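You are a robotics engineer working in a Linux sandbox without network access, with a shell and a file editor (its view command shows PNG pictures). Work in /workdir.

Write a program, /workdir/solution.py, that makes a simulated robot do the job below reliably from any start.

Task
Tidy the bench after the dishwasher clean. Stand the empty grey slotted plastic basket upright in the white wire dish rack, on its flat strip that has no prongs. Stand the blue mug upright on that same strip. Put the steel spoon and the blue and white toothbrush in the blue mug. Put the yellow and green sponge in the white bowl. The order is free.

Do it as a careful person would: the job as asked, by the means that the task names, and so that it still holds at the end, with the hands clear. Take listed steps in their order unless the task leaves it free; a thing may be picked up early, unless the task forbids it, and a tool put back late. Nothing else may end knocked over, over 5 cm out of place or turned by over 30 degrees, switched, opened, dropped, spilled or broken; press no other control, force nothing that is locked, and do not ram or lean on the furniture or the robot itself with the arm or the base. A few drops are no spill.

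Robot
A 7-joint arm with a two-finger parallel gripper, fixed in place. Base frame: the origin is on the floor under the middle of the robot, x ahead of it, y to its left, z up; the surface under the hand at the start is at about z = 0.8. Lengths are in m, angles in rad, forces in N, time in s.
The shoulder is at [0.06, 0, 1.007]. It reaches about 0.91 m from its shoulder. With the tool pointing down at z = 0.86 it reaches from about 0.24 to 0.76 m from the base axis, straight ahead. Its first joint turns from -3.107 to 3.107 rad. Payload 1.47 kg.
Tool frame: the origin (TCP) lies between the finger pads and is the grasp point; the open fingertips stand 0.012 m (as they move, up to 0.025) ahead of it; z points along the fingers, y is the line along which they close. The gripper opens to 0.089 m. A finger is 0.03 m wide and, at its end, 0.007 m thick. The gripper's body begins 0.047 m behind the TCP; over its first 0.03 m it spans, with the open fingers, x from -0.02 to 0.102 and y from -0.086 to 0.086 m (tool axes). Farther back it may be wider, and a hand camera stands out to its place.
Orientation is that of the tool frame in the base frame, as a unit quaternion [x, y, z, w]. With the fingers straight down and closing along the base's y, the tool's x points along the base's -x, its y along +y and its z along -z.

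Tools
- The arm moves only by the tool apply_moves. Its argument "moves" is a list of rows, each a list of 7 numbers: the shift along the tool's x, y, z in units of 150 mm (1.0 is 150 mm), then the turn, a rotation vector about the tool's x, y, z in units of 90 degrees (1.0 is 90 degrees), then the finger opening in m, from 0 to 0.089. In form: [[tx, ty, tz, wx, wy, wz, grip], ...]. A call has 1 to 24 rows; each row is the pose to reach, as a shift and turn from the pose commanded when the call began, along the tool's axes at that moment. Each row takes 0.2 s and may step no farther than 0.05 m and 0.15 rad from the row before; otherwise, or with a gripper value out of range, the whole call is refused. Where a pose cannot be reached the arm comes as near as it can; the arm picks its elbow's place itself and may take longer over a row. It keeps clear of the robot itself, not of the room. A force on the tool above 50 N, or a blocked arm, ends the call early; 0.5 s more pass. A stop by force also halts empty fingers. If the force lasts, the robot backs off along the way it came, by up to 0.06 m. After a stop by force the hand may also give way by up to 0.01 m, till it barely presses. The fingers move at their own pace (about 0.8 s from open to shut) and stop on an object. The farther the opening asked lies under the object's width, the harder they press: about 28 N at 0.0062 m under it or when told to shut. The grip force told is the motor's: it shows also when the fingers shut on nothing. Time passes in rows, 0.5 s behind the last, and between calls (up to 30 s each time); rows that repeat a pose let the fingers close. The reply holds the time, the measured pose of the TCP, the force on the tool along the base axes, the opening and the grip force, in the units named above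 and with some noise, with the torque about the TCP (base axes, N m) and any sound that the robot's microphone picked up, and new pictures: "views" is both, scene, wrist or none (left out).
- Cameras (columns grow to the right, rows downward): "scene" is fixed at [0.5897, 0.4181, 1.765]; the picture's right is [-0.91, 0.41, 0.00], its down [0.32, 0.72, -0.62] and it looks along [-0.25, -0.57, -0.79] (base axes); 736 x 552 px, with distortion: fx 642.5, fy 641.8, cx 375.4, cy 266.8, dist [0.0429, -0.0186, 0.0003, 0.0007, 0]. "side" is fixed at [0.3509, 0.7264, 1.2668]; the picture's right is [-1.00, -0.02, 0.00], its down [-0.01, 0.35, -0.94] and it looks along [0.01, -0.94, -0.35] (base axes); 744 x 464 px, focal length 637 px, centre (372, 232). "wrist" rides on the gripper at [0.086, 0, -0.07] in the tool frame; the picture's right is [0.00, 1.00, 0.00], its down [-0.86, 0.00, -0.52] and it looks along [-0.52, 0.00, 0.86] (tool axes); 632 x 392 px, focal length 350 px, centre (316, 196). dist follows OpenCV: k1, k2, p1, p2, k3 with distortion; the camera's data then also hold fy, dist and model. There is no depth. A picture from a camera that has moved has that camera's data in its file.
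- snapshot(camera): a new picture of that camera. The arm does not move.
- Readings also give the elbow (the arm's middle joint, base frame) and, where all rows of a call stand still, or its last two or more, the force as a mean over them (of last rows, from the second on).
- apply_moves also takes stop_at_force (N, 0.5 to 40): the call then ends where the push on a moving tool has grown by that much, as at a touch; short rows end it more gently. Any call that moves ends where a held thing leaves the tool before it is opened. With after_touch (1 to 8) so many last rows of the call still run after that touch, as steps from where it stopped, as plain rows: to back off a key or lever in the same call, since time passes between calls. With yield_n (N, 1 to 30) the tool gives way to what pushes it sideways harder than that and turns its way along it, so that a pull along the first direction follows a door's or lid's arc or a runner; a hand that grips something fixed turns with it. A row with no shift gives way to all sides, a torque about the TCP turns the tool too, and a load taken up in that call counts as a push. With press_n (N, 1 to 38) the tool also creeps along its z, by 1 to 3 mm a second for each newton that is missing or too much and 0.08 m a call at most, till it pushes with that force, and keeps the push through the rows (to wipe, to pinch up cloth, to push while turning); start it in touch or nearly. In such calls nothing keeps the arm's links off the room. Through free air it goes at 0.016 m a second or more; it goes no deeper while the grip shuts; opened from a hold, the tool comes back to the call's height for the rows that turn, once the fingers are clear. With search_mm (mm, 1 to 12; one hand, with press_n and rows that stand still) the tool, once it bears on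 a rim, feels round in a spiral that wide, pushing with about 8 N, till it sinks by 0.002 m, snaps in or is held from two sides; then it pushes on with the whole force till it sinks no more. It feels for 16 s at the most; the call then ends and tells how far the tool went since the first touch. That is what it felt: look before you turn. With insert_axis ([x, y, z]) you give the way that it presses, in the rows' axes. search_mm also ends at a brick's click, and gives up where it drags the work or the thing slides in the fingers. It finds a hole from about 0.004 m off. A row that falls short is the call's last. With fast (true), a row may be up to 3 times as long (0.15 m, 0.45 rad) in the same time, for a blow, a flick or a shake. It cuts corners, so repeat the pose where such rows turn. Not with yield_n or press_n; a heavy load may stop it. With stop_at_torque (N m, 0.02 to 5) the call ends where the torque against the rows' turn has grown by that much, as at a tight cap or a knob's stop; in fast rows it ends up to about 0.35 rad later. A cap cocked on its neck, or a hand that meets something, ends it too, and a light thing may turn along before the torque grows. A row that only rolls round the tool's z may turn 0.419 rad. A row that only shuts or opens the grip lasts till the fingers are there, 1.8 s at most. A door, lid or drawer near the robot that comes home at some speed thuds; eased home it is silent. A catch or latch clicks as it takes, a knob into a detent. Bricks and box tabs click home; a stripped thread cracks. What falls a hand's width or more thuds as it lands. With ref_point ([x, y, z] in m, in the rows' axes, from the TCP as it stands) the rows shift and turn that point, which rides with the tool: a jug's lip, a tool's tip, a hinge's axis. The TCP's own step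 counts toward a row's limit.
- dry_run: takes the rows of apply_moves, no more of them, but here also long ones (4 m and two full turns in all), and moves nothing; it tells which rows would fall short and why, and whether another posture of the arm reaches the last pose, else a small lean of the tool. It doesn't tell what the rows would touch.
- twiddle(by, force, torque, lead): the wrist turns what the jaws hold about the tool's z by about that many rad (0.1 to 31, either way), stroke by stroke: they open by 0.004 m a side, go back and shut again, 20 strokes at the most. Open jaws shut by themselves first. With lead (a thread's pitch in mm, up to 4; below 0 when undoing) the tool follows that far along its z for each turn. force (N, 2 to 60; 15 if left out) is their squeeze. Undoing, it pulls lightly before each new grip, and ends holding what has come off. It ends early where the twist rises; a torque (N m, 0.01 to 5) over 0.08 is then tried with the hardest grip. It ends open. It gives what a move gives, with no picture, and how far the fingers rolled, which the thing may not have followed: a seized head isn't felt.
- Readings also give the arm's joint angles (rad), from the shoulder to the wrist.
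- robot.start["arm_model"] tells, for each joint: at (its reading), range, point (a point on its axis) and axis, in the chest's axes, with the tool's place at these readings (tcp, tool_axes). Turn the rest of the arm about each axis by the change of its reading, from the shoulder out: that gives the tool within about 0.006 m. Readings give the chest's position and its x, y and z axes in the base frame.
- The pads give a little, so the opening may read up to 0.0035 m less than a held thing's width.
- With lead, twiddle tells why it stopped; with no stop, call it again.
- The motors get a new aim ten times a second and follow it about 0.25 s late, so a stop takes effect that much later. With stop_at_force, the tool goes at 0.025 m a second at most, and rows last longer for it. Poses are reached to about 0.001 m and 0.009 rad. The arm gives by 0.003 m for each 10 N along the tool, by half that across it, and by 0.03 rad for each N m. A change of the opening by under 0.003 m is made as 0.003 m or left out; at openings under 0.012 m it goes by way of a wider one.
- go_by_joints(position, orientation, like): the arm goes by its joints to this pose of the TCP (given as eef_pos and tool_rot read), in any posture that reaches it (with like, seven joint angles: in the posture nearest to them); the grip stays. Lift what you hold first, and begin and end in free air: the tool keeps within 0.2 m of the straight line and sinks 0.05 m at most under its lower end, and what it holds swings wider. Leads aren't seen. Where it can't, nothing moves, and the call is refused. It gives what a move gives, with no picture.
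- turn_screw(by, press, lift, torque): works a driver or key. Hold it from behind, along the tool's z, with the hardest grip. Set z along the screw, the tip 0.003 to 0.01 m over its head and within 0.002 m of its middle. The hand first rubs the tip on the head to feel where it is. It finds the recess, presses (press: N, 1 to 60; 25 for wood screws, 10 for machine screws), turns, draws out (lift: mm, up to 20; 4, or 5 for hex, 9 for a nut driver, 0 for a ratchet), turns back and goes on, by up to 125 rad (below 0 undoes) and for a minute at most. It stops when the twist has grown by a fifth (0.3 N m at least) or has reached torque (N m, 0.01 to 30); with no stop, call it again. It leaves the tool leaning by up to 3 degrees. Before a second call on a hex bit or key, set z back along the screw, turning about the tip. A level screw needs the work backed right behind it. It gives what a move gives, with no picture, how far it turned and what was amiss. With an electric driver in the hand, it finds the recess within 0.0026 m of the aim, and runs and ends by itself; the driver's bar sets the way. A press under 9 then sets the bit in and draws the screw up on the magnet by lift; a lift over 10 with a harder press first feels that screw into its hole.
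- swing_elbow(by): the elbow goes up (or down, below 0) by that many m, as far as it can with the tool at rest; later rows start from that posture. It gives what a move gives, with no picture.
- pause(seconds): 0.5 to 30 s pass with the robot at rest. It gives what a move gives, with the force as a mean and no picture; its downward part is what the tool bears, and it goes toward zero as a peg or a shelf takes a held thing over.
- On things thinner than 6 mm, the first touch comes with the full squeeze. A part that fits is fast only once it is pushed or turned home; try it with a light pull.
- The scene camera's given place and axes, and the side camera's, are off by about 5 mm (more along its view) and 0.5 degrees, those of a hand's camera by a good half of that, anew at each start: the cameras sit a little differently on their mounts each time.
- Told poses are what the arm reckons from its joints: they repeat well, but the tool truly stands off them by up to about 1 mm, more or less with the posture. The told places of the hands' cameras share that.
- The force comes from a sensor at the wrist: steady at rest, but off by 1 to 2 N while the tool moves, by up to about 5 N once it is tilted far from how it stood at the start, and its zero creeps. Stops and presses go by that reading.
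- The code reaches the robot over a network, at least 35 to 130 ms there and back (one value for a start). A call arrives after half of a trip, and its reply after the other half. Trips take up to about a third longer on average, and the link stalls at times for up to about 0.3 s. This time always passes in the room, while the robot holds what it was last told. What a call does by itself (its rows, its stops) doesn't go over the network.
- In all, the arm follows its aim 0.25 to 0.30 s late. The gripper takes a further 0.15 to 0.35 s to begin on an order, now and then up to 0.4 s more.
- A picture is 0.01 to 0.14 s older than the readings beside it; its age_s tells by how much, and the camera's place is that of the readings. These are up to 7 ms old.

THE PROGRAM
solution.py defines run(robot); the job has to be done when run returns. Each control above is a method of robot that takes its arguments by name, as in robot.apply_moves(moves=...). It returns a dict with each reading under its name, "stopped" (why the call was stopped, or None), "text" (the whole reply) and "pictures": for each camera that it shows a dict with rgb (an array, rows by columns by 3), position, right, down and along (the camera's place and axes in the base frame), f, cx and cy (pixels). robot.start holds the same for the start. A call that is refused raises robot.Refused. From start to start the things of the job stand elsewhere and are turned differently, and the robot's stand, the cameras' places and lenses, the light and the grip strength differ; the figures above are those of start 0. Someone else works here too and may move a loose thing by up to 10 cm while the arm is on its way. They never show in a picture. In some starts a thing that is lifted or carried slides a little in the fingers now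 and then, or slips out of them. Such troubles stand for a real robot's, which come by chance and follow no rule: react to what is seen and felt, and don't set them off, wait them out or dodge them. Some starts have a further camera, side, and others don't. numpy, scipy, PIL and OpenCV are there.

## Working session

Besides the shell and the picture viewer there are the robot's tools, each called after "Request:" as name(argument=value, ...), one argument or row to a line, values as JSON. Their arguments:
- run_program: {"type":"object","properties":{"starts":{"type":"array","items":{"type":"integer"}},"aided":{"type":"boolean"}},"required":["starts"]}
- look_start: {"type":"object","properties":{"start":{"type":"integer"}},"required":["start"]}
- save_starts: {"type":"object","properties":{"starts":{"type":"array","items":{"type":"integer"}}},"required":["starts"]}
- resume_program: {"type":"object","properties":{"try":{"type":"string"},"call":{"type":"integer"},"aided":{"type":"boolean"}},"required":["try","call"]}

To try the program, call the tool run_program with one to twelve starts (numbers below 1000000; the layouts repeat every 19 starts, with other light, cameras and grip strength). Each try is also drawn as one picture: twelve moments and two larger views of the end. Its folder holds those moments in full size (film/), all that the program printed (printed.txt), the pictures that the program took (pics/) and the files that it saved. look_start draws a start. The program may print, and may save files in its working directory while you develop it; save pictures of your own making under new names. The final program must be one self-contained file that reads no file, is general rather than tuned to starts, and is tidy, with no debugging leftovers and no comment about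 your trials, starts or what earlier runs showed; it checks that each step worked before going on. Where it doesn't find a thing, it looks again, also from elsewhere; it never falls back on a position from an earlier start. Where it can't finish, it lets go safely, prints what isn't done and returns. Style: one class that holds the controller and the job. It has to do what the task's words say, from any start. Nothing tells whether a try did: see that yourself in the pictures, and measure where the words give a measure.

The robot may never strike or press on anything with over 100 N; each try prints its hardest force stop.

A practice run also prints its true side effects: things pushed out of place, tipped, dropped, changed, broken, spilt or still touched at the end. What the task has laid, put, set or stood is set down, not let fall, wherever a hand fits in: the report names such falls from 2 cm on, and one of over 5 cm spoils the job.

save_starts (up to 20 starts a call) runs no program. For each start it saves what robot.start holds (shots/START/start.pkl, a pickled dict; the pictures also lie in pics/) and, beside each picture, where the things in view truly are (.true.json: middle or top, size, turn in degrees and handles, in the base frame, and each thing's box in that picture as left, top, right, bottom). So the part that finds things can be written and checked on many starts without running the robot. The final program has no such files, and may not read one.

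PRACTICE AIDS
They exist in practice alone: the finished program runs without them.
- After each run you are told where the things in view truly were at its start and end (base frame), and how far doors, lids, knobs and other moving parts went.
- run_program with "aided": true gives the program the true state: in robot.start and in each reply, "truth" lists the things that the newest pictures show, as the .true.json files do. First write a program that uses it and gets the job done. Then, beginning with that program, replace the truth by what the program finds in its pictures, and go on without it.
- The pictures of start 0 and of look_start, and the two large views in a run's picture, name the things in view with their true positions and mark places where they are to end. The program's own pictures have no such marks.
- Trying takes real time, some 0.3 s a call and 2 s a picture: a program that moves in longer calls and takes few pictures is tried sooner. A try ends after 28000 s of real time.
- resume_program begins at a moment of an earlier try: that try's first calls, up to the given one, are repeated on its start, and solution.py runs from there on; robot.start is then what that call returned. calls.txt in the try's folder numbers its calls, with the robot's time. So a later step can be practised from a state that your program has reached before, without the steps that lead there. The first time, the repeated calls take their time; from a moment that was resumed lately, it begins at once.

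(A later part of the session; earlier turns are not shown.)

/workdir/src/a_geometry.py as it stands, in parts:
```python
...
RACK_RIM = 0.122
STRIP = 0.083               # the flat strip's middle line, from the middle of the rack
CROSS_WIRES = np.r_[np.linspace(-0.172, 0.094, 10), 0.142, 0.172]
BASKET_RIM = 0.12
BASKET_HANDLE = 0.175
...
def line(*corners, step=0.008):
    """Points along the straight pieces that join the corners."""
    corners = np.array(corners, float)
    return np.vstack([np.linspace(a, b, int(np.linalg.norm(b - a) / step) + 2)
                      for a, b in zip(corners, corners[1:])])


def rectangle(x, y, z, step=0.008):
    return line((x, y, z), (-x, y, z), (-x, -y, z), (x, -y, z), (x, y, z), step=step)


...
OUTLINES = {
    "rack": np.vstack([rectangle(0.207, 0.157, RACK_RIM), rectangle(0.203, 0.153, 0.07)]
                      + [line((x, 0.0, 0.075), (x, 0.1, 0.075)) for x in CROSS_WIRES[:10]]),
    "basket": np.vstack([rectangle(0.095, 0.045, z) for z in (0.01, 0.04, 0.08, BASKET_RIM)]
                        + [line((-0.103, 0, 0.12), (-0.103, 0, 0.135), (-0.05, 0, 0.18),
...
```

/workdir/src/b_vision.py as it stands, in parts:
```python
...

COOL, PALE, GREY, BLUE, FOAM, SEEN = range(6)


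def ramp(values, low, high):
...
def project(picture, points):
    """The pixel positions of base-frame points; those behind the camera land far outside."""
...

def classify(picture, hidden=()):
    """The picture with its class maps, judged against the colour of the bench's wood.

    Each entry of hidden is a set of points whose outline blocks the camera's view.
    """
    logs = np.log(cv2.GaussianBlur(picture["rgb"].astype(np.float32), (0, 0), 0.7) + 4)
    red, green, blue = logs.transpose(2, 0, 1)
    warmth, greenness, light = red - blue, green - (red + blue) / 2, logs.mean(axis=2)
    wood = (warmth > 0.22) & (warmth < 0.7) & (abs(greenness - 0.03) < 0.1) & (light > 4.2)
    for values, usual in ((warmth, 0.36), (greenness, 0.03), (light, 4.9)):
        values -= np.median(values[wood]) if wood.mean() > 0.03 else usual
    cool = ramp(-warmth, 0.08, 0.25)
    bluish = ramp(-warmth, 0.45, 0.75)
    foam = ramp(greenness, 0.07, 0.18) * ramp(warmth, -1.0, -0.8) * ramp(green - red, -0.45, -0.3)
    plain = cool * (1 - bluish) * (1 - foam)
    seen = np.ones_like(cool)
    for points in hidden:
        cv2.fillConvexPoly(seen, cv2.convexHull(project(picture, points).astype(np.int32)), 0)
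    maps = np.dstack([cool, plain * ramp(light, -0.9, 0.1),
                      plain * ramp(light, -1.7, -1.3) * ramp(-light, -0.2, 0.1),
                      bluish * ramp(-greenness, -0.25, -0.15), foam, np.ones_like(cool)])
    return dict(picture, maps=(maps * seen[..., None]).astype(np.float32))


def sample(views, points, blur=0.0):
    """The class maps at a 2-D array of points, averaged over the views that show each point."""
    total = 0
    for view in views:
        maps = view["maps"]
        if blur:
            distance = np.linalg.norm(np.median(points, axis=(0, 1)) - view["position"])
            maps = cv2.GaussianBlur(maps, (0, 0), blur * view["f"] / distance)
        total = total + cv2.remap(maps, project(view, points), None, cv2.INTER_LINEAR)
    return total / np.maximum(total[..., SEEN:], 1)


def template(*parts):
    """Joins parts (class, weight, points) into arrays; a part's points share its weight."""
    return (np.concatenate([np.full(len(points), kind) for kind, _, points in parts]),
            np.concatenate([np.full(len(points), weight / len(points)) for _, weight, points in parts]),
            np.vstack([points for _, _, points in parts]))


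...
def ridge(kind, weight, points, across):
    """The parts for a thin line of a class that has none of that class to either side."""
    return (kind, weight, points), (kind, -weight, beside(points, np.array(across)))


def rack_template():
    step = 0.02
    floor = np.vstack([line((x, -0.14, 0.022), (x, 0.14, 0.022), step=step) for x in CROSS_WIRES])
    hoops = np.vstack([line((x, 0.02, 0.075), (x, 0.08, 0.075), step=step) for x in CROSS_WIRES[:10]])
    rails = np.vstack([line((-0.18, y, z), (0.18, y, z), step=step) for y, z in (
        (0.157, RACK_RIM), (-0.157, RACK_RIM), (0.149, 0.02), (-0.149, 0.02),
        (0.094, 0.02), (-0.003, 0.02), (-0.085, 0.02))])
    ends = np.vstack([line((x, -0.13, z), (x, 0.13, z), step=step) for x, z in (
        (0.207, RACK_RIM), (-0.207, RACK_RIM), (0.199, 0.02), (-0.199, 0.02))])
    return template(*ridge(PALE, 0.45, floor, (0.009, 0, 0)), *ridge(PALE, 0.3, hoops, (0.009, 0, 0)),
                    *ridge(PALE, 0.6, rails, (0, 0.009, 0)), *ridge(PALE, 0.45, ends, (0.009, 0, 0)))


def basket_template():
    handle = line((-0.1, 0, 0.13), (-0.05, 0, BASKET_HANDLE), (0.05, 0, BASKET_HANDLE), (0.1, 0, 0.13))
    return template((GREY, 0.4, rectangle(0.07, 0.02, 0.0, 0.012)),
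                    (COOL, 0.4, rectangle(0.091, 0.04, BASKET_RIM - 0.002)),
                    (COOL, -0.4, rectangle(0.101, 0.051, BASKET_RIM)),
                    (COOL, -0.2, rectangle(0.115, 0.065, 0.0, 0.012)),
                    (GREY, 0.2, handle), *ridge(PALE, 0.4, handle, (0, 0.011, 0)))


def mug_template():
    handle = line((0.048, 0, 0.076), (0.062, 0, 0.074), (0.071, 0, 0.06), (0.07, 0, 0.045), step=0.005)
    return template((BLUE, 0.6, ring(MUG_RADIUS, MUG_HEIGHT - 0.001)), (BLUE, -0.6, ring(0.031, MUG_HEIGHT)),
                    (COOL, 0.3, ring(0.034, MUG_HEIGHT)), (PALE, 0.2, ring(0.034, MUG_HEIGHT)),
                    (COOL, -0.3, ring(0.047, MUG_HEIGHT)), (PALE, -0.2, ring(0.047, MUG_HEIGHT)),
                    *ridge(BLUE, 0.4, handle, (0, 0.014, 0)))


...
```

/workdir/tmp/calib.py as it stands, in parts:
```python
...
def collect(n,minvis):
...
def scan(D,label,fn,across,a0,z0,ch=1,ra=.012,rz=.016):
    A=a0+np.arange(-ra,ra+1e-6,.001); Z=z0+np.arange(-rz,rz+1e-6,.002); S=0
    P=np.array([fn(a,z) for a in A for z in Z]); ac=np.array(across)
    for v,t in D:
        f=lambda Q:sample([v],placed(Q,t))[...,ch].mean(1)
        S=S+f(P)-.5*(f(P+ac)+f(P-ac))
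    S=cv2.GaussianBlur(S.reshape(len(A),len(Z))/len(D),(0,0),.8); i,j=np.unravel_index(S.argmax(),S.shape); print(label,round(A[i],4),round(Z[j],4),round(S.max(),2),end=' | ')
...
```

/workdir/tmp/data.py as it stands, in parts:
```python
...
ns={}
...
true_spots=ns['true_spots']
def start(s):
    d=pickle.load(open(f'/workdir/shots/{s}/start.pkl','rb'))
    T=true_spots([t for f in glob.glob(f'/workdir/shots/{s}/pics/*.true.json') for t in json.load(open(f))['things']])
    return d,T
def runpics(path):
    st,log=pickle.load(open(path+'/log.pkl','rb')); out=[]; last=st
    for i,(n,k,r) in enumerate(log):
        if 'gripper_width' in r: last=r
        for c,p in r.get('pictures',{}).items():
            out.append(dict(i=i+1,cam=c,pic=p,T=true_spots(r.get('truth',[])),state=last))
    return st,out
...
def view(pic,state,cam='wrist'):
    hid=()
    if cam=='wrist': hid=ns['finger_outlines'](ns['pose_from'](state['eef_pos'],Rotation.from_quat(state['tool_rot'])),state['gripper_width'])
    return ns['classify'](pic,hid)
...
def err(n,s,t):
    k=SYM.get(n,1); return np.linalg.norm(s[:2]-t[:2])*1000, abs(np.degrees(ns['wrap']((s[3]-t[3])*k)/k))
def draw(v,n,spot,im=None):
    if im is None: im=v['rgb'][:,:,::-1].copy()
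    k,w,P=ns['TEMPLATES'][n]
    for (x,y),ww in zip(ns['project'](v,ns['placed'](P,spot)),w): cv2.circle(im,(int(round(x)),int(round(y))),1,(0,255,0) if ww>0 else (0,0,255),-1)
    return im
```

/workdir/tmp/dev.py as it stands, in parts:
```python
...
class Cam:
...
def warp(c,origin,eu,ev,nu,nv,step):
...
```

```bash
cd /workdir && cat tmp/data.py tmp/t_local.py tmp/calib.py tmp/plantest.py tmp/sheet.py tmp/dev.py; ls shots/0 shots/0/pics; cat shots/0/pics/000_scene.true.json | head -c 5000
```

```text
import sys,glob,json,pickle,os
sys.path.insert(0,'/workdir'); sys.path.insert(0,'/workdir/tmp')
import numpy as np, cv2
ns={}
exec(open('/workdir/src/a_geometry.py').read(),ns)
src=open('/workdir/src/z_aided.py').read()
exec(src[:src.index('class Aided')],ns)
true_spots=ns['true_spots']
def start(s):
    d=pickle.load(open(f'/workdir/shots/{s}/start.pkl','rb'))
    T=true_spots([t for f in glob.glob(f'/workdir/shots/{s}/pics/*.true.json') for t in json.load(open(f))['things']])
    return d,T
def runpics(path):
    st,log=pickle.load(open(path+'/log.pkl','rb')); out=[]; last=st
    for i,(n,k,r) in enumerate(log):
        if 'gripper_width' in r: last=r
        for c,p in r.get('pictures',{}).items():
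            out.append(dict(i=i+1,cam=c,pic=p,T=true_spots(r.get('truth',[])),state=last))
    return st,out
exec(open('/workdir/src/b_vision.py').read(),ns)
from scipy.spatial.transform import Rotation
def view(pic,state,cam='wrist'):
    hid=()
    if cam=='wrist': hid=ns['finger_outlines'](ns['pose_from'](state['eef_pos'],Rotation.from_quat(state['tool_rot'])),state['gripper_width'])
    return ns['classify'](pic,hid)
SYM={'basket':2,'sponge':2,'bowl':1000}
def err(n,s,t):
    k=SYM.get(n,1); return np.linalg.norm(s[:2]-t[:2])*1000, abs(np.degrees(ns['wrap']((s[3]-t[3])*k)/k))
def draw(v,n,spot,im=None):
    if im is None: im=v['rgb'][:,:,::-1].copy()
    k,w,P=ns['TEMPLATES'][n]
    for (x,y),ww in zip(ns['project'](v,ns['placed'](P,spot)),w): cv2.circle(im,(int(round(x)),int(round(y))),1,(0,255,0) if ww>0 else (0,0,255),-1)
    return im
import sys,time; sys.path.insert(0,'tmp')
from data import *
from collections import defaultdict
np.set_printoptions(precision=2,suppress=True,linewidth=200)
names=sys.argv[1].split(','); R=defaultdict(list); rng=np.random.default_rng(0)
for path in sorted(glob.glob(sys.argv[2])):
    st,P=runpics(path)
    for p in P:
        if p['cam']!='wrist' or p['state']['grip_force']>2: continue
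        v=None
        for n in names:
            t=p['T'].get(n)
            if t is None: continue
            if n in('spoon','toothbrush') and 'mug' in p['T'] and np.linalg.norm(t[:2]-p['T']['mug'][:2])<.05: continue
            v=v or view(p['pic'],p['state'])
            vis=ns['sample']([v],ns['placed'](ns['TEMPLATES'][n][2],t)[None])[0,:,5].mean()
            d=t[:3]-v['position']; ang=np.degrees(np.arccos(-d[2]/np.linalg.norm(d)))
            if vis<(.85 if n!='rack' else .7) or ang>32: continue
            t0=time.time(); res=ns['search'](n,[v],t+np.r_[rng.uniform(-.05,.05,2),0,0],.14)
            e=err(n,res[0][1],t)
            other=max([s for s,q in res if err(n,q,t)[0]>20 or err(n,q,t)[1]>25],default=0)
            R[n].append((res[0][0],other,*e,time.time()-t0))
            if e[0]>9 or e[1]>(8 if n!='mug' else 15): print('bad',n,path,p['i'],np.array(R[n][-1]),round(ang))
for n in R: print(n,len(R[n]),'score,other,mm,deg,t',*np.percentile(R[n],[0,50,100],axis=0).T)
import sys,time; sys.path.insert(0,'tmp')
from data import *
np.set_printoptions(precision=4,suppress=True,linewidth=200)
line,placed,sample,ring=ns['line'],ns['placed'],ns['sample'],ns['ring']
def collect(n,minvis):
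    out=[]
    for path in sorted(glob.glob('runs/005_*')):
        st,P=runpics(path)
        for p in P:
            t=p['T'].get(n)
            if p['cam']!='wrist' or t is None or p['state']['grip_force']>2 or (n=='basket' and '12' in path): continue
            if n=='rack' and p['i']>40: continue
            if n in('spoon','toothbrush') and 'mug' in p['T'] and np.linalg.norm(t[:2]-p['T']['mug'][:2])<.05: continue
            v=view(p['pic'],p['state'])
            if sample([v],placed(ns['TEMPLATES'][n][2],t)[None])[0,:,5].mean()>minvis: out.append((v,t))
    return out
def scan(D,label,fn,across,a0,z0,ch=1,ra=.012,rz=.016):
    A=a0+np.arange(-ra,ra+1e-6,.001); Z=z0+np.arange(-rz,rz+1e-6,.002); S=0
    P=np.array([fn(a,z) for a in A for z in Z]); ac=np.array(across)
    for v,t in D:
        f=lambda Q:sample([v],placed(Q,t))[...,ch].mean(1)
        S=S+f(P)-.5*(f(P+ac)+f(P-ac))
    S=cv2.GaussianBlur(S.reshape(len(A),len(Z))/len(D),(0,0),.8); i,j=np.unravel_index(S.argmax(),S.shape); print(label,round(A[i],4),round(Z[j],4),round(S.max(),2),end=' | ')
if __name__=='__main__':
    D=collect('rack',.45); D=[(v,ns['refine']('rack',[v],t)[1],t) for v,t in D]
    print(len(D),np.mean([placed(s[:3]-t[:3],[0,0,0,-t[3]]) for v,s,t in D],0)); D=[(v,s) for v,s,t in D]
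    ly=lambda a,z:np.linspace((-.17,a,z),(.17,a,z),40); lx=lambda a,z:np.linspace((a,-.12,z),(a,.12,z),30)
    for a,z in ((.157,.122),(-.157,.122),(.153,.06),(-.153,.06),(.149,.02),(-.149,.02),(.094,.02),(-.003,.02),(-.085,.02)): scan(D,'y',ly,(0,.007,0),a,z)
    print()
    for a,z in ((.207,.122),(-.207,.122),(.203,.06),(-.203,.06),(.199,.02),(-.199,.02)): scan(D,'x',lx,(.007,0,0),a,z)
    print()
    for a in ns['CROSS_WIRES']: scan(D,'c',lambda a,z:np.linspace((a,-.13,z),(a,-.01,z),20),(.007,0,0),a,.022,ra=.008,rz=.008)
    print()
    for a in ns['CROSS_WIRES'][:10:3]: scan(D,'h',lambda a,z:np.linspace((a,.02,z),(a,.075,z),20),(.007,0,0),a,.075,ra=.008,rz=.02)
    print()
    D=collect('basket',.7); print(len(D))
    for a in (.092,-.092,.03,-.03): scan(D,'bx',lambda a,z:np.r_[np.linspace((a,-.038,z),(a,-.015,z),8),np.linspace((a,.038,z),(a,.015,z),8)],(.005,0,0),a,.118)
    for a in (.042,-.042): scan(D,'by',lambda a,z:np.linspace((-.085,a,z),(.085,a,z),30),(0,.005,0),a,.118)
    scan(D,'handle',lambda a,z:np.linspace((-.045,a,z),(.045,a,z),30),(0,.011,0),0,.175)
import sys,glob,json,pickle,time
sys.path.insert(0,'/workdir')
from solution import *
np.set_printoptions(precision=2,suppress=True,linewidth=200)
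class R: pass
for s in range(19):
    r=R(); r.start=pickle.load(open(f'shots/{s}/start.pkl','rb'))
    j=BenchTidier(r)
    j.known=true_spots([t for f in glob.glob(f'shots/{s}/pics/*.true.json') for t in json.load(open(f))['things']])
    j.choose_slots(); out=[]; t0=time.time()
    def d(p): c=to_polar(p); return f'({c[1]:.2f} {np.degrees(c[3]):.0f} {np.degrees(c[4]):.0f} {np.degrees(c[5]):.0f})'
    for n,f,op in [('basket',j.plan_basket,.06),('mug',j.plan_mug,.04),('spoon',lambda p:j.plan_utensil(p,.135),.036),('toothbrush',lambda p:j.plan_utensil(p,.128),.036),('sponge',j.plan_sponge,.089)]:
        try:
            route=f(j.known[n])[0]
            out.append(f"{n[:5]} {d(route[1])}{clearance(route[1],op,j.obstacles(n))*1000:.0f}>{d(route[-1])}{clearance(route[-1],.03,j.obstacles(n))*1000:.0f}")
            if n=='basket': j.known[n]=np.r_[j.on_strip(j.slots[n]),j.known['rack'][3]]
            elif n=='mug': j.known[n]=np.r_[j.on_strip(j.slots[n]),j.known[n][3]+route[-1][3]-route[1][3]]
            else: j.known.pop(n); j.lean=route[-1][3]
        except RuntimeError as e: out.append(n+' FAIL')
    print(s,*out,f'{time.time()-t0:.1f}s')
import sys,pickle,cv2,numpy as np
st,log=pickle.load(open(sys.argv[1]+'/log.pkl','rb'))
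a,b=(int(sys.argv[2]),int(sys.argv[3])) if len(sys.argv)>3 else (0,9999)
W=int(sys.argv[4]) if len(sys.argv)>4 else 380
ims=[]
for i,(n,k,r) in enumerate(log):
    for c,p in r.get('pictures',{}).items():
        if a<=i+1<=b:
            im=cv2.resize(p['rgb'][:,:,::-1],(W,W*62//100),interpolation=cv2.INTER_AREA); cv2.putText(im,str(i+1),(3,16),0,.55,(0,0,255),2); ims.append(im)
n=max(1,1600//W)
while len(ims)%n: ims.append(ims[0]*0)
cv2.imwrite('tmp/a.jpg',np.vstack([np.hstack(ims[i:i+n]) for i in range(0,len(ims),n)]),[1,88])
import pickle,cv2,numpy as np,json,glob,os
class Cam:
    def __init__(s,p):
        s.rgb=p['rgb']; s.o=np.array(p['position'],float); s.R=np.array([p['right'],p['down'],p['along']],float)
        s.f=np.array([p['f'],p.get('fy',p['f'])]); s.c=np.array([p['cx'],p['cy']]); s.d=p.get('dist')
    def proj(s,P):
        q=(np.asarray(P,float)-s.o)@s.R.T; n=q[...,:2]/q[...,2:]
        if s.d is not None:
            r2=(n**2).sum(-1,keepdims=True); n=n*(1+s.d[0]*r2+s.d[1]*r2**2)
        return n*s.f+s.c
    def ray(s,uv):
        n=(np.asarray(uv,float)-s.c)/s.f
        if s.d is not None:
            m=n
            for i in range(5):
                r2=(m**2).sum(-1,keepdims=True); m=n/(1+s.d[0]*r2+s.d[1]*r2**2)
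            n=m
        return np.concatenate([n,np.ones_like(n[...,:1])],-1)@s.R
    def plane(s,uv,z):
        d=s.ray(uv); return s.o+d*((z-s.o[2])/d[...,2:])
def warp(c,origin,eu,ev,nu,nv,step):
    u,v=np.meshgrid(np.arange(-nu,nu+1)*step,np.arange(-nv,nv+1)*step)
    P=np.array(origin)+u[...,None]*np.array(eu)+v[...,None]*np.array(ev)
    m=c.proj(P).astype(np.float32)-.5
    im=cv2.remap(c.rgb[:,:,::-1].copy(),m[...,0],m[...,1],cv2.INTER_CUBIC)
    k=int(round(0.02/step))
    for i in range(-nu//k,nu//k+1):
        cv2.line(im,(nu+i*k,0),(nu+i*k,8),(0,0,255)); cv2.putText(im,str(i*20),(nu+i*k-8,18),0,.3,(0,255,255))
    for i in range(-nv//k,nv//k+1):
        cv2.line(im,(0,nv+i*k),(8,nv+i*k),(0,0,255)); cv2.putText(im,str(i*20),(10,nv+i*k+3),0,.3,(0,255,255))
    return im
def loadpic(path):
    p=json.load(open(path.replace('.png','.json'))); p['rgb']=cv2.imread(path)[:,:,::-1].copy(); return p
def tri(cams,uvs):
    A=np.zeros((3,3));b=np.zeros(3)
    for c,uv in zip(cams,uvs):
        d=c.ray(uv);d/=np.linalg.norm(d);M=np.eye(3)-np.outer(d,d);A+=M;b+=M@c.o
    return np.linalg.solve(A,b)
shots/0:
pics
start.pkl

shots/0/pics:
000_scene.json
000_scene.png
000_scene.true.json
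000_side.json
000_side.png
000_side.true.json
000_wrist.json
000_wrist.png
000_wrist.true.json
{"time_s": 0.0, "things": [{"name": "cutlery basket", "centre": [0.529, -0.202, 0.891], "size": [0.091, 0.21, 0.182], "yaw": -95.0, "tilt": 0, "foot_top_z": [0.8, 0.982], "handles": [[0.529, -0.202, 0.975]], "box": [185, 264, 324, 375]}, {"name": "drainer", "top": [0.407, -0.57, 0.824], "size": [0.38, 0.134], "yaw": -90.0}, {"name": "used mug", "centre": [0.349, 0.114, 0.847], "size": [0.116, 0.078, 0.095], "yaw": -55.0, "tilt": 0, "foot_top_z": [0.8, 0.895], "handles": [[0.38, 0.07, 0.855]], "box": [404, 411, 481, 487]}, {"name": "spoon", "centre": [0.369, -0.266, 0.809], "size": [0.189, 0.039, 0.018], "yaw": -4.0, "tilt": 14, "foot_top_z": [0.795, 0.823], "handles": [[0.343, -0.264, 0.809]], "box": [284, 264, 380, 297]}, {"name": "toothbrush", "centre": [0.309, -0.174, 0.808], "size": [0.19, 0.015, 0.017], "yaw": -27.0, "tilt": 0, "foot_top_z": [0.8, 0.817], "handles": [[0.275, -0.157, 0.804]], "box": [331, 298, 436, 311]}, {"name": "sponge", "centre": [0.558, -0.043, 0.816], "corners": [[0.604, -0.015, 0.803], [0.55, 0.01, 0.817], [0.512, -0.071, 0.829], [0.566, -0.096, 0.803]], "top_z": 0.832, "box": [249, 385, 298, 449]}, {"name": "used cereal bowl", "centre": [0.718, -0.065, 0.834], "size": [0.15, 0.148, 0.068], "yaw": 175.0, "tilt": 0, "foot_top_z": [0.8, 0.868], "box": [108, 384, 213, 483]}]}
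```

View /workdir/start0/pics/000_scene.png

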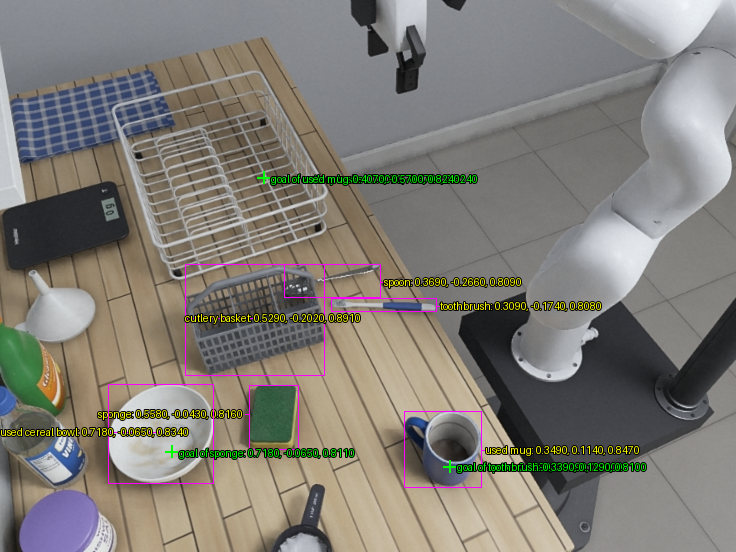

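View /workdir/tmp/m_scene_0.jpg

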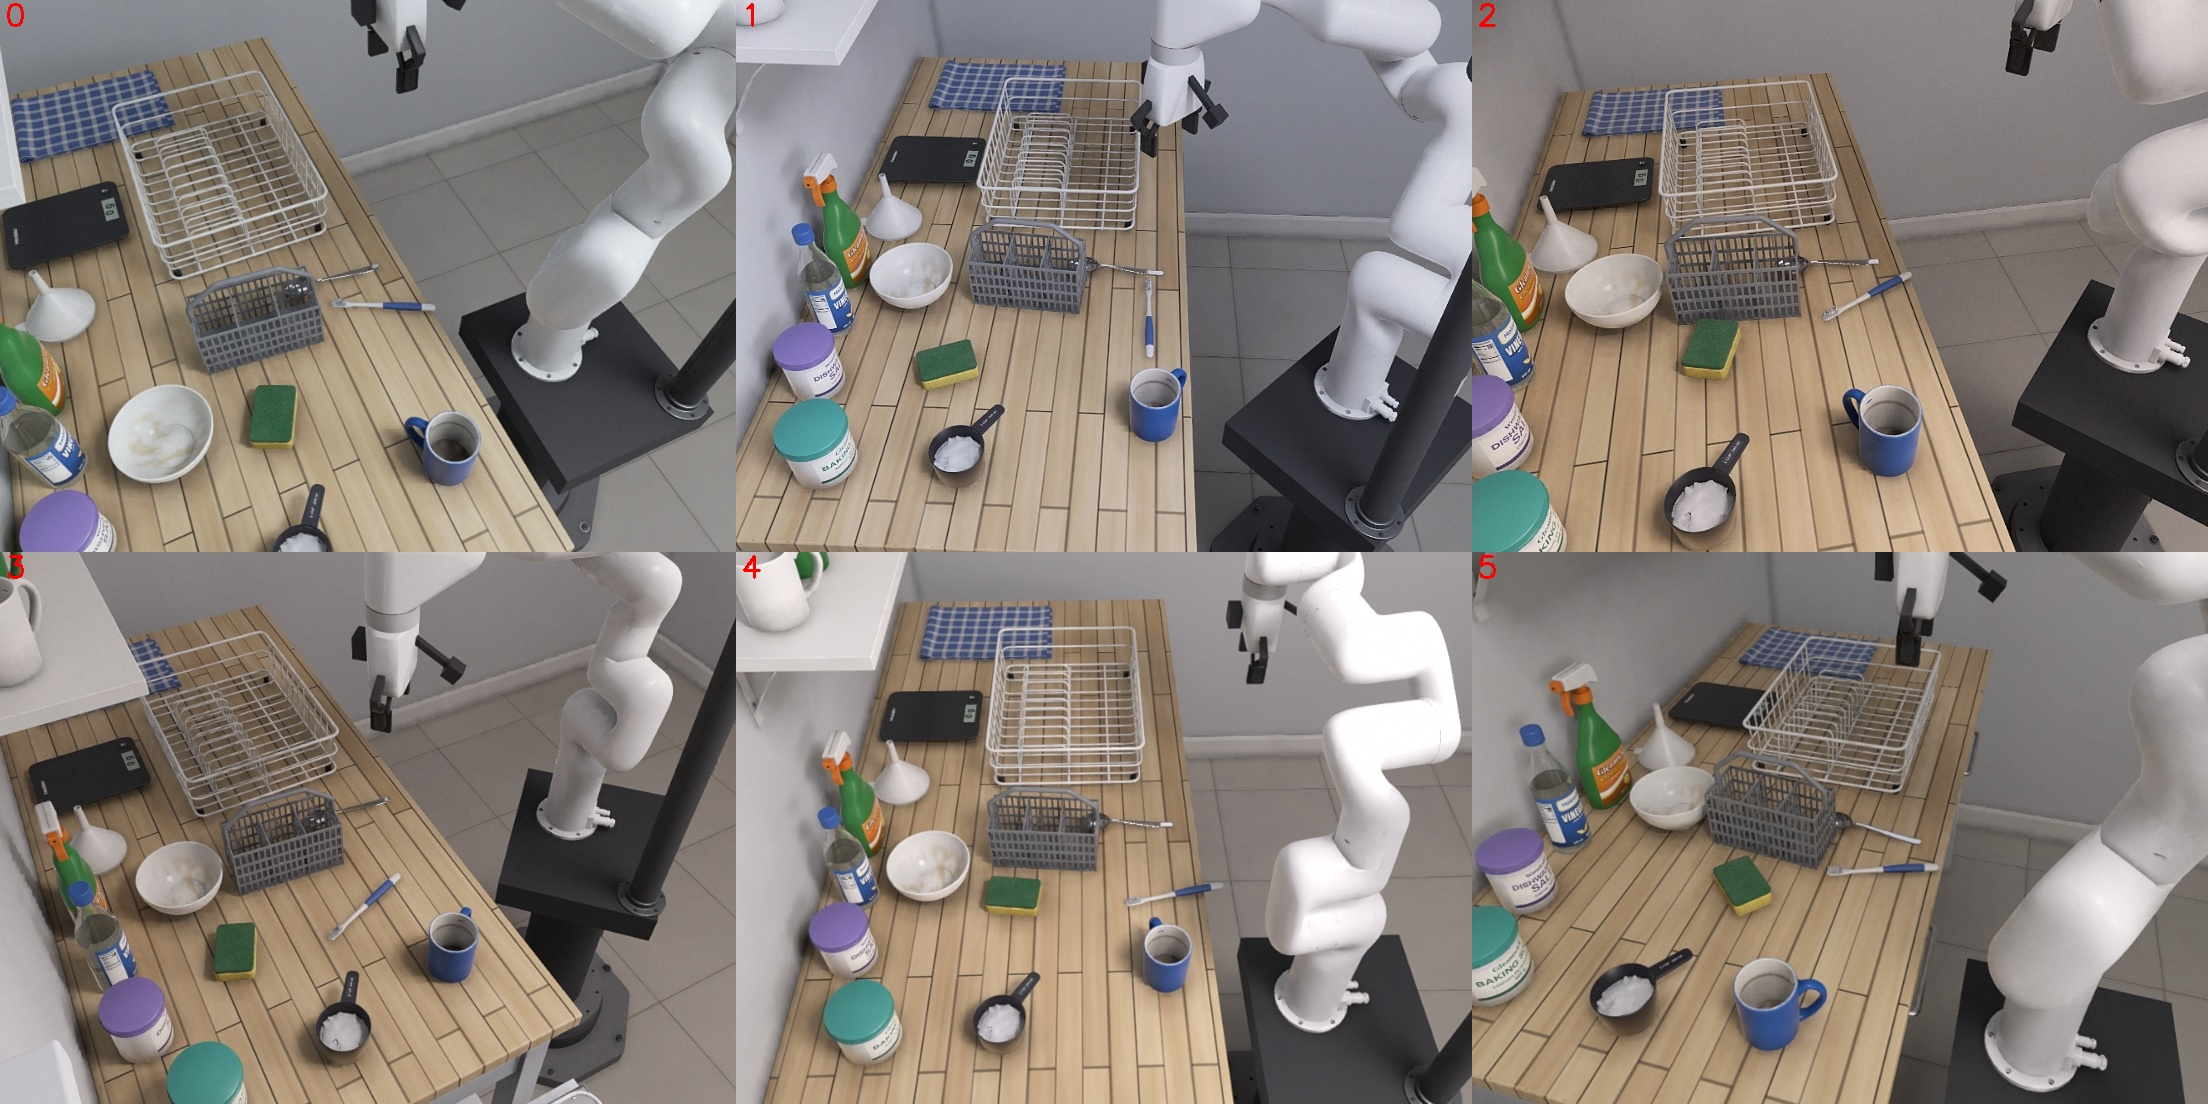

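```bash
cd /workdir && cat > tmp/calib2.py <<'EOF'
import sys; sys.path.insert(0,'tmp')
from calib import *
D=collect('rack',.45); D=[(v,ns['refine']('rack',[v],t)[1]) for v,t in D]
for a in ns['CROSS_WIRES'][:10]: scan(D,'h',lambda a,z:np.linspace((a,.025,z),(a,.07,z),20),(.007,0,0),a,.09,ra=.014,rz=.03)
print()
# picture warped onto the plane of the hoops
from dev import *
ims=[]
for v,t in D[2:20:6]:
    c=Cam(v); e=ns['heading'](t[3]); f=ns['heading'](t[3]+np.pi/2)
    ims.append(warp(c,t[:3]+[0,0,.1],e,f,240,180,.001))
cv2.imwrite('tmp/a.jpg',np.hstack(ims))
EOF
python3 tmp/calib2.py
```

```text
h -0.167 0.098 0.39 | h -0.1374 0.096 0.52 | h -0.1079 0.096 0.57 | h -0.0783 0.098 0.56 | h -0.0488 0.098 0.54 | h -0.0192 0.096 0.47 | h 0.0113 0.096 0.38 | h 0.0419 0.094 0.33 | h 0.0714 0.094 0.29 | h 0.104 0.09 0.27 | 
```

View /workdir/tmp/a.jpg

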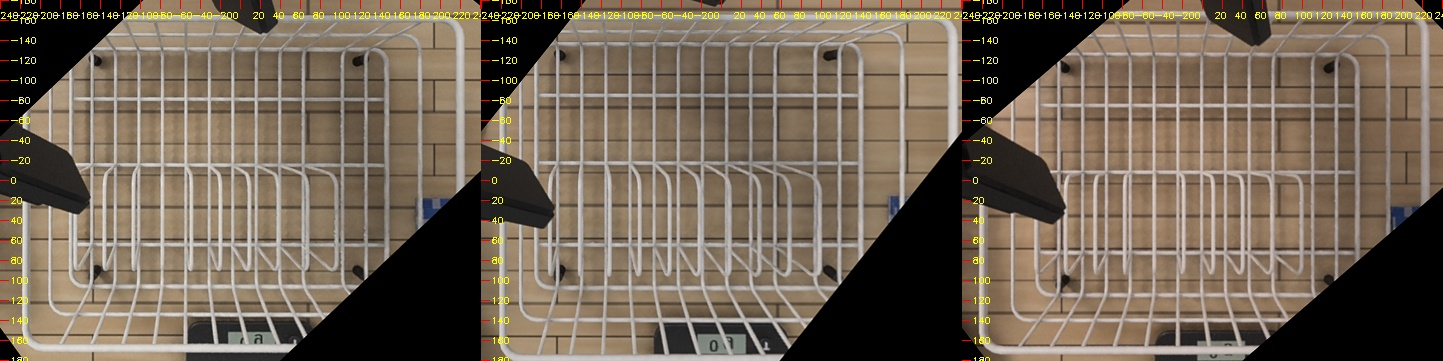

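```bash
cd /workdir && python3 - <<'EOF'
import re
p='src/a_geometry.py'; s=open(p).read()
s=s.replace("CROSS_WIRES = np.r_[np.linspace(-0.172, 0.094, 10), 0.142, 0.172]\nBASKET_RIM = 0.12","CROSS_WIRES = np.r_[np.linspace(-0.174, 0.094, 10), 0.144, 0.174]\nHOOPS = np.linspace(-0.168, 0.102, 10)\nHOOP_HEIGHT = 0.097\nBASKET_RIM = 0.106")
s=s.replace("[line((x, 0.0, 0.075), (x, 0.1, 0.075)) for x in CROSS_WIRES[:10]]","[line((x, 0, HOOP_HEIGHT), (x, 0.095, HOOP_HEIGHT)) for x in HOOPS]")
s=s.replace("rectangle(0.095, 0.045, z) for z in (0.01, 0.04, 0.08, BASKET_RIM)","rectangle(0.098, 0.045, z) for z in (0.01, 0.04, 0.08, BASKET_RIM)")
open(p,'w').write(s)
p='src/b_vision.py'; s=open(p).read()
a=s.index('def rack_template'); b=s.index('def mug_template')
s=s[:a]+'''def rack_template():
    step = 0.025
    floor = np.vstack([line((x, -0.14, 0.023), (x, 0.14, 0.023), step=step) for x in CROSS_WIRES])
    hoops = np.vstack([line((x, 0.02, HOOP_HEIGHT), (x, 0.075, HOOP_HEIGHT), step=step) for x in HOOPS])
    frames = [(0.205, 0.156, 0.121), (0.203, 0.153, 0.075), (0.2, 0.15, 0.022)]
    rails = np.vstack([line((-0.18, side * y, z), (0.18, side * y, z), step=step)
                       for _, y, z in frames for side in (1, -1)]
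                      + [line((-0.18, y, 0.019), (0.18, y, 0.019), step=step) for y in (0.099, -0.003, -0.087)])
    ends = np.vstack([line((side * x, -0.13, z), (side * x, 0.13, z), step=step)
                      for x, _, z in frames for side in (1, -1)])
    return template(*ridge(PALE, 0.4, floor, (0.008, 0, 0)), *ridge(PALE, 0.25, hoops, (0.008, 0, 0)),
                    *ridge(PALE, 0.6, rails, (0, 0.008, 0)), *ridge(PALE, 0.45, ends, (0.008, 0, 0)))


def basket_template():
    handle = line((-0.1, 0, 0.13), (-0.05, 0, BASKET_HANDLE), (0.05, 0, BASKET_HANDLE), (0.1, 0, 0.13))
    walls = np.vstack([line((x, y, BASKET_RIM), (x, 2.5 * y, BASKET_RIM), step=0.005)
                       for x in (-0.097, -0.033, 0.033, 0.097) for y in (-0.015, 0.015)])
    return template((GREY, 0.35, rectangle(0.07, 0.02, 0.0, 0.012)),
                    (COOL, 0.35, rectangle(0.095, 0.041, BASKET_RIM)),
                    (COOL, -0.35, rectangle(0.106, 0.052, BASKET_RIM)),
                    (COOL, -0.2, rectangle(0.115, 0.065, 0.0, 0.012)),
                    (GREY, 0.15, handle), *ridge(PALE, 0.35, handle, (0, 0.011, 0)),
                    *ridge(PALE, 0.35, walls, (0.007, 0, 0)))


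'''+s[b:]
open(p,'w').write(s)
EOF
python3 tmp/t_local.py rack,basket 'runs/005_*'
cat > tmp/t_global.py <<'EOF'
import sys,time; sys.path.insert(0,'tmp')
from data import *
from collections import defaultdict
np.set_printoptions(precision=2,suppress=True,linewidth=200)
names=sys.argv[1].split(','); cam=sys.argv[2]
for n in names:
    out=[]; t0=time.time()
    for s in range(20):
        d,T=start(s)
        if cam not in d['pictures']: continue
        v=view(d['pictures'][cam],d,cam)
        res=ns['search'](n,[v],np.array([.45,0,.8]),.7,cell=float(sys.argv[3]))
        k=[i for i,(sc,q) in enumerate(res) if err(n,q,T[n])[0]<50]
        o=max([sc for sc,q in res if err(n,q,T[n])[0]>=50],default=0)
        out.append(f"{s}:{res[k[0]][0]:.2f}/{o:.2f}"+('!' if k[0] else '') if k else f"{s}:MISS/{o:.2f}")
    print(n,*out,round((time.time()-t0)/len(out),1),'s')
EOF
python3 tmp/t_global.py basket,mug,spoon,toothbrush,bowl,sponge scene 0.005
```

```text
bad basket runs/005_start12 28 [ 0.87  0.75 14.79  0.25  0.31] 7
basket 35 score,other,mm,deg,t [0.75 0.91 1.1 ] [0.   0.72 0.85] [ 0.34  3.76 14.79] [0.01 0.24 1.33] [0.29 0.31 0.5 ]
rack 19 score,other,mm,deg,t [0.64 0.96 1.3 ] [0.46 0.71 0.9 ] [0.92 3.24 5.8 ] [0.02 0.22 0.49] [1.04 1.07 1.3 ]
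basket 0:0.89/0.56 1:0.76/0.59 2:0.71/0.49 3:0.82/0.49 4:0.84/0.56 5:MISS/0.58 6:0.90/0.49 7:0.94/0.00 8:MISS/0.58 9:0.66/0.52 10:0.78/0.51 11:0.73/0.43 12:0.69/0.00 13:0.79/0.59 14:0.68/0.51 15:0.92/0.00 16:0.74/0.53 17:0.70/0.48 18:0.87/0.63 19:0.82/0.00 0.8 s
mug 0:0.83/0.46 1:0.84/0.00 2:0.74/0.00 3:0.83/0.65 4:0.90/0.00 5:0.94/0.00 6:0.84/0.00 7:0.75/0.51 8:0.68/0.00 9:0.81/0.00 10:0.90/0.00 11:0.88/0.00 12:0.81/0.00 13:0.84/0.63 14:0.70/0.00 15:0.88/0.55 16:0.85/0.00 17:0.58/0.00 18:0.80/0.00 19:0.74/0.00 0.3 s
spoon 0:MISS/0.69 1:0.76/0.62 2:MISS/0.66 3:MISS/0.63 4:0.79/0.57 5:0.76/0.63 6:0.78/0.67 7:0.66/0.62 8:MISS/0.61 9:MISS/0.63 10:MISS/0.65 11:MISS/0.71 12:MISS/0.64 13:0.79/0.67 14:MISS/0.67 15:MISS/0.70 16:0.80/0.59 17:MISS/0.66 18:MISS/0.61 19:MISS/0.66 0.2 s
toothbrush 0:1.00/0.69 1:1.04/0.74 2:1.01/0.67 3:1.04/0.70 4:1.00/0.61 5:0.98/0.69 6:1.00/0.71 7:0.98/0.73 8:1.04/0.71 9:1.02/0.70 10:1.03/0.70 11:1.00/0.69 12:0.87/0.70 13:1.05/0.73 14:1.00/0.72 15:1.01/0.73 16:1.00/0.73 17:0.87/0.67 18:1.05/0.62 19:0.97/0.65 0.2 s
bowl 0:0.99/0.46 1:0.81/0.00 2:0.68/0.00 3:0.87/0.41 4:0.91/0.33 5:0.56/0.37 6:0.73/0.32 7:0.94/0.41 8:0.60/0.00 9:0.74/0.00 10:0.83/0.00 11:0.68/0.44 12:0.84/0.37 13:0.65/0.00 14:0.73/0.35 15:0.94/0.38 16:0.60/0.44 17:0.62/0.35 18:0.94/0.42 19:0.96/0.38 0.1 s
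sponge 0:0.90/0.77 1:0.78/0.00 2:0.72/0.00 3:0.90/0.67 4:0.85/0.76 5:0.84/0.00 6:0.82/0.00 7:0.86/0.74 8:0.74/0.00 9:0.76/0.00 10:0.83/0.00 11:0.59/0.58 12:0.73/0.00 13:0.77/0.00 14:0.74/0.59 15:0.98/0.71 16:0.73/0.00 17:0.70/0.00 18:0.99/0.73 19:0.66/0.00 0.2 s
```

```bash
cd /workdir && timeout 550 python3 tmp/t_global.py rack scene 0.005
```

```text
rack 0:0.92/0.40 1:0.72/0.53 2:0.73/0.41 3:0.90/0.37 4:0.90/0.29 5:0.60/0.23 6:0.78/0.42 7:0.78/0.37 8:0.66/0.32 9:0.85/0.43 10:0.62/0.49 11:1.21/0.75 12:0.85/0.59 13:0.85/0.41 14:1.25/0.70 15:1.25/0.51 16:0.77/0.41 17:1.05/0.34 18:1.30/0.52 19:0.85/0.68 2.7 s
```

```bash
cd /workdir && cat > tmp/t_false.py <<'EOF'
import sys,time; sys.path.insert(0,'tmp')
from data import *
np.set_printoptions(precision=2,suppress=True,linewidth=200)
n=sys.argv[1]; F=[]; G=[]
for path in sorted(glob.glob(sys.argv[2])):
    st,P=runpics(path); T={}
    for p in P:
        T.update(p['T'])
        if p['cam']!='wrist' or p['state']['grip_force']>2: continue
        v=view(p['pic'],p['state'])
        a=np.array(v['along']); c=np.array(v['position'])+a*(.8-v['position'][2])/a[2]
        res=ns['search'](n,[v],c,.35)
        t=p['T'].get(n,T.get(n))
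        for sc,q in res:
            if t is None or err(n,q,t)[0]>30 or err(n,q,t)[1]>30: F.append((sc,path,p['i'],q,dict(p['pic']))); break
F.sort(key=lambda e:-e[0]); ims=[]
for sc,path,i,q,pic in F[:16]:
    im=draw(pic,n,q); im=cv2.resize(im,(420,260),interpolation=cv2.INTER_AREA); cv2.putText(im,f'{sc:.2f} {path[9:]} {i}',(3,16),0,.55,(0,0,255),2); ims.append(im)
cv2.imwrite('tmp/a.jpg',np.vstack([np.hstack(ims[i:i+4]) for i in range(0,16,4)]),[1,88])
print(np.percentile([f[0] for f in F],[50,75,90,100]))
EOF
python3 tmp/t_false.py spoon 'runs/005_*'
```

```text
[0.64 0.71 0.8  0.84]
```

View /workdir/tmp/a.jpg

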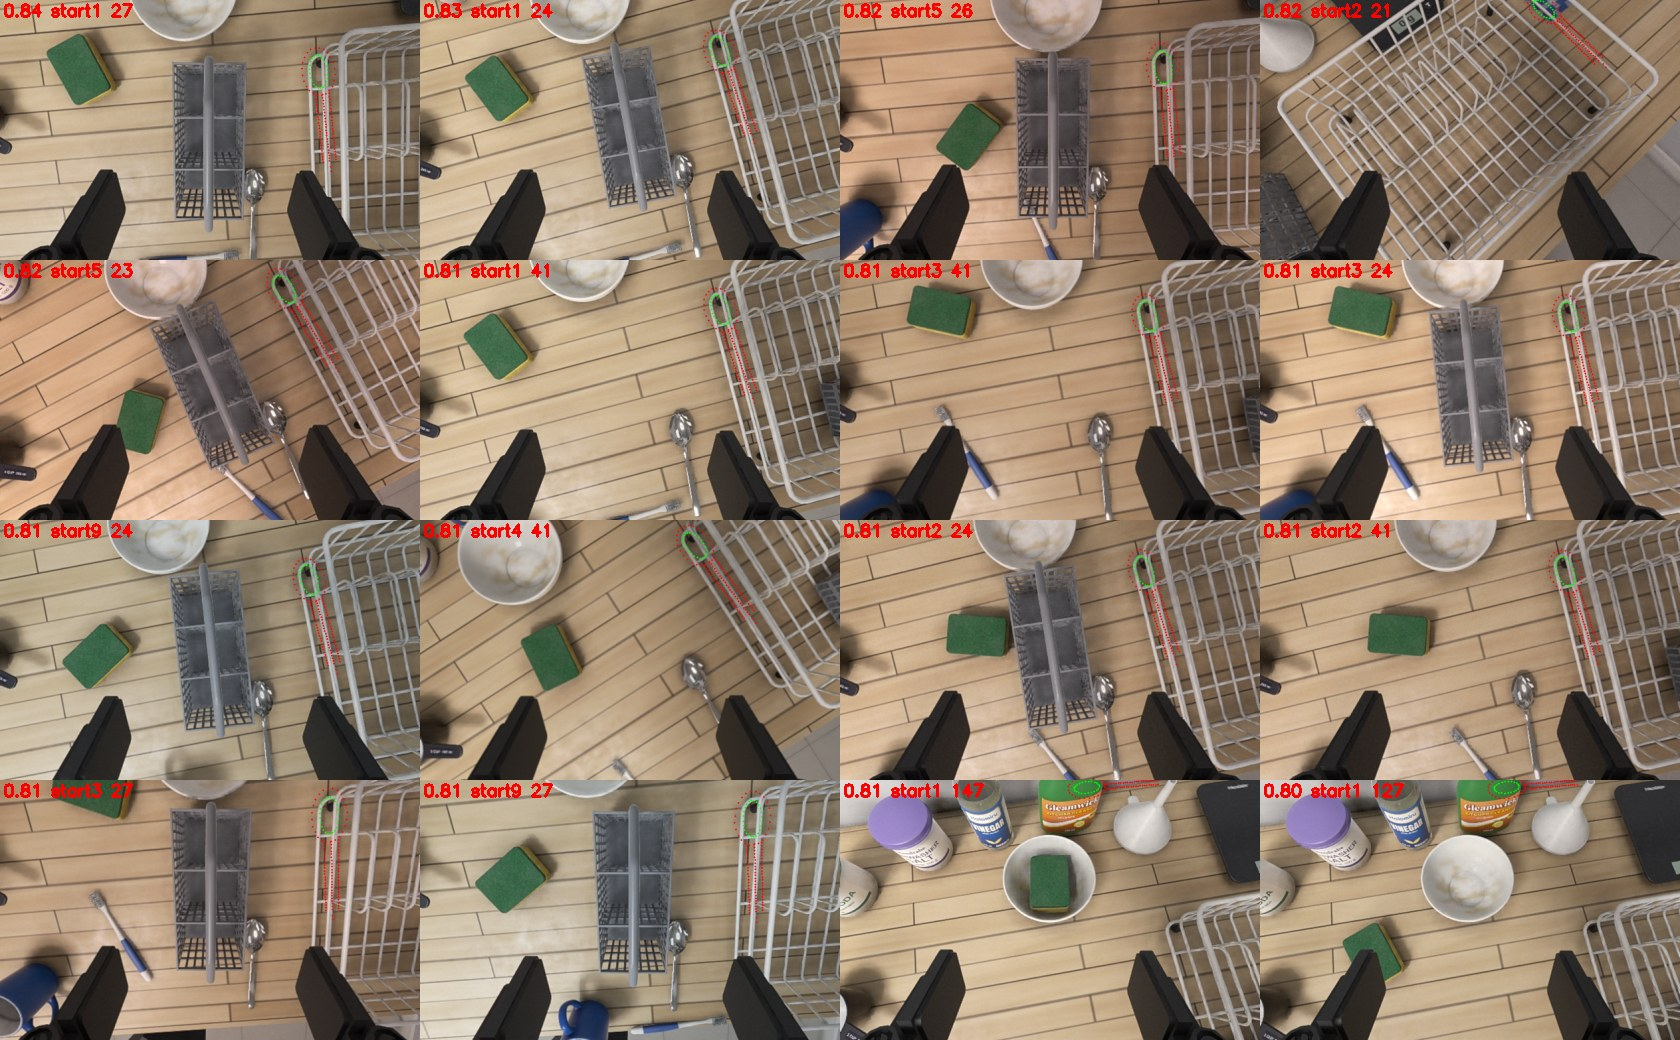

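```bash
cd /workdir && python3 - <<'EOF'
p='src/b_vision.py'; s=open(p).read()
old=s[s.index('def classify'):s.index('    logs = ')]
s=s.replace(old,'''def classify(picture):
    """The picture with its class maps, judged against the colour of the bench's wood."""
''')
old=s[s.index('    seen = np.ones_like(cool)'):s.index('    maps = np.dstack')]
s=s.replace(old,'')
s=s.replace('''    return dict(picture, maps=(maps * seen[..., None]).astype(np.float32))
''','''    return dict(picture, maps=maps.astype(np.float32))


def masked(view, *hidden):
    """The view without what lies behind the outline of each set of points."""
    maps = view["maps"].copy()
    for points in hidden:
        seen = np.ones(maps.shape[:2], np.uint8)
        cv2.fillConvexPoly(seen, cv2.convexHull(project(view, points).astype(np.int32)), 0)
        maps[seen == 0] = 0
    return dict(view, maps=maps)
''')
s=s.replace('''    return total / np.maximum(total[..., SEEN:], 1)
''','''    seen = total[..., SEEN:]
    return (total + DOUBT * np.maximum(1 - seen, 0)) / np.maximum(seen, 1)
''')
s=s.replace("COOL, PALE, GREY, BLUE, FOAM, SEEN = range(6)\n","COOL, PALE, GREY, BLUE, FOAM, SEEN = range(6)\nDOUBT = 0.3                 # what every class counts at a point that no view shows\n")
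open(p,'w').write(s)
p='tmp/data.py'; s=open(p).read()
s=s.replace("def view(pic,state,cam='wrist'):","def view(pic,state,cam='wrist',rack=None):")
s=s.replace("    return ns['classify'](pic,hid)","    if rack is not None: hid=list(hid)+[ns['placed'](ns['OUTLINES']['rack'],rack)]\n    return ns['masked'](ns['classify'](pic),*hid)")
open(p,'w').write(s)
p='src/a_geometry.py'; s=open(p).read()
s=s.replace('''np.vstack([rectangle(0.207, 0.157, RACK_RIM), rectangle(0.203, 0.153, 0.07)]''','''np.vstack([rectangle(0.207, 0.157, z) for z in (0.02, 0.07, RACK_RIM)]''')
open(p,'w').write(s)
EOF
cat > tmp/t_false.py <<'EOF'
import sys,time; sys.path.insert(0,'tmp')
from data import *
np.set_printoptions(precision=2,suppress=True,linewidth=200)
rows=[]
for n in sys.argv[1].split(','):
  F=[]
  for path in sorted(glob.glob(sys.argv[2])):
    st,P=runpics(path); T=true_spots(st.get('truth',[]))
    for p in P[::int(sys.argv[3])]:
        T.update(p['T'])
        if p['cam']!='wrist' or p['state']['grip_force']>2: continue
        v=view(p['pic'],p['state'],rack=T['rack'] if n in('spoon','toothbrush') else None)
        a=np.array(v['along']); c=np.array(v['position'])+a*(.8-v['position'][2])/a[2]
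        res=ns['search'](n,[v],c,.3)
        t=p['T'].get(n,T.get(n))
        for sc,q in res:
            if t is None or err(n,q,t)[0]>60: F.append((sc,path,p['i'],q,dict(p['pic']))); break
  F.sort(key=lambda e:-e[0]); ims=[]
  for sc,path,i,q,pic in F[:5]:
    im=draw(pic,n,q); im=cv2.resize(im,(340,210),interpolation=cv2.INTER_AREA); cv2.putText(im,f'{n} {sc:.2f} {path[9:]} {i}',(3,16),0,.5,(0,0,255),2); ims.append(im)
  rows.append(np.hstack(ims)); print(n,np.percentile([f[0] for f in F],[50,75,90,100]))
cv2.imwrite('tmp/a.jpg',np.vstack(rows),[1,88])
EOF
python3 tmp/t_false.py spoon,toothbrush,mug,basket,bowl,sponge 'runs/005_*' 2
```

```text
spoon [0.51 0.59 0.62 0.73]
toothbrush [0.46 0.69 0.71 0.77]
mug [0.47 0.51 0.55 0.63]
basket [0.42 0.48 0.57 0.67]
bowl [0.3  0.32 0.36 0.42]
sponge [0.17 0.18 0.18 0.39]
```

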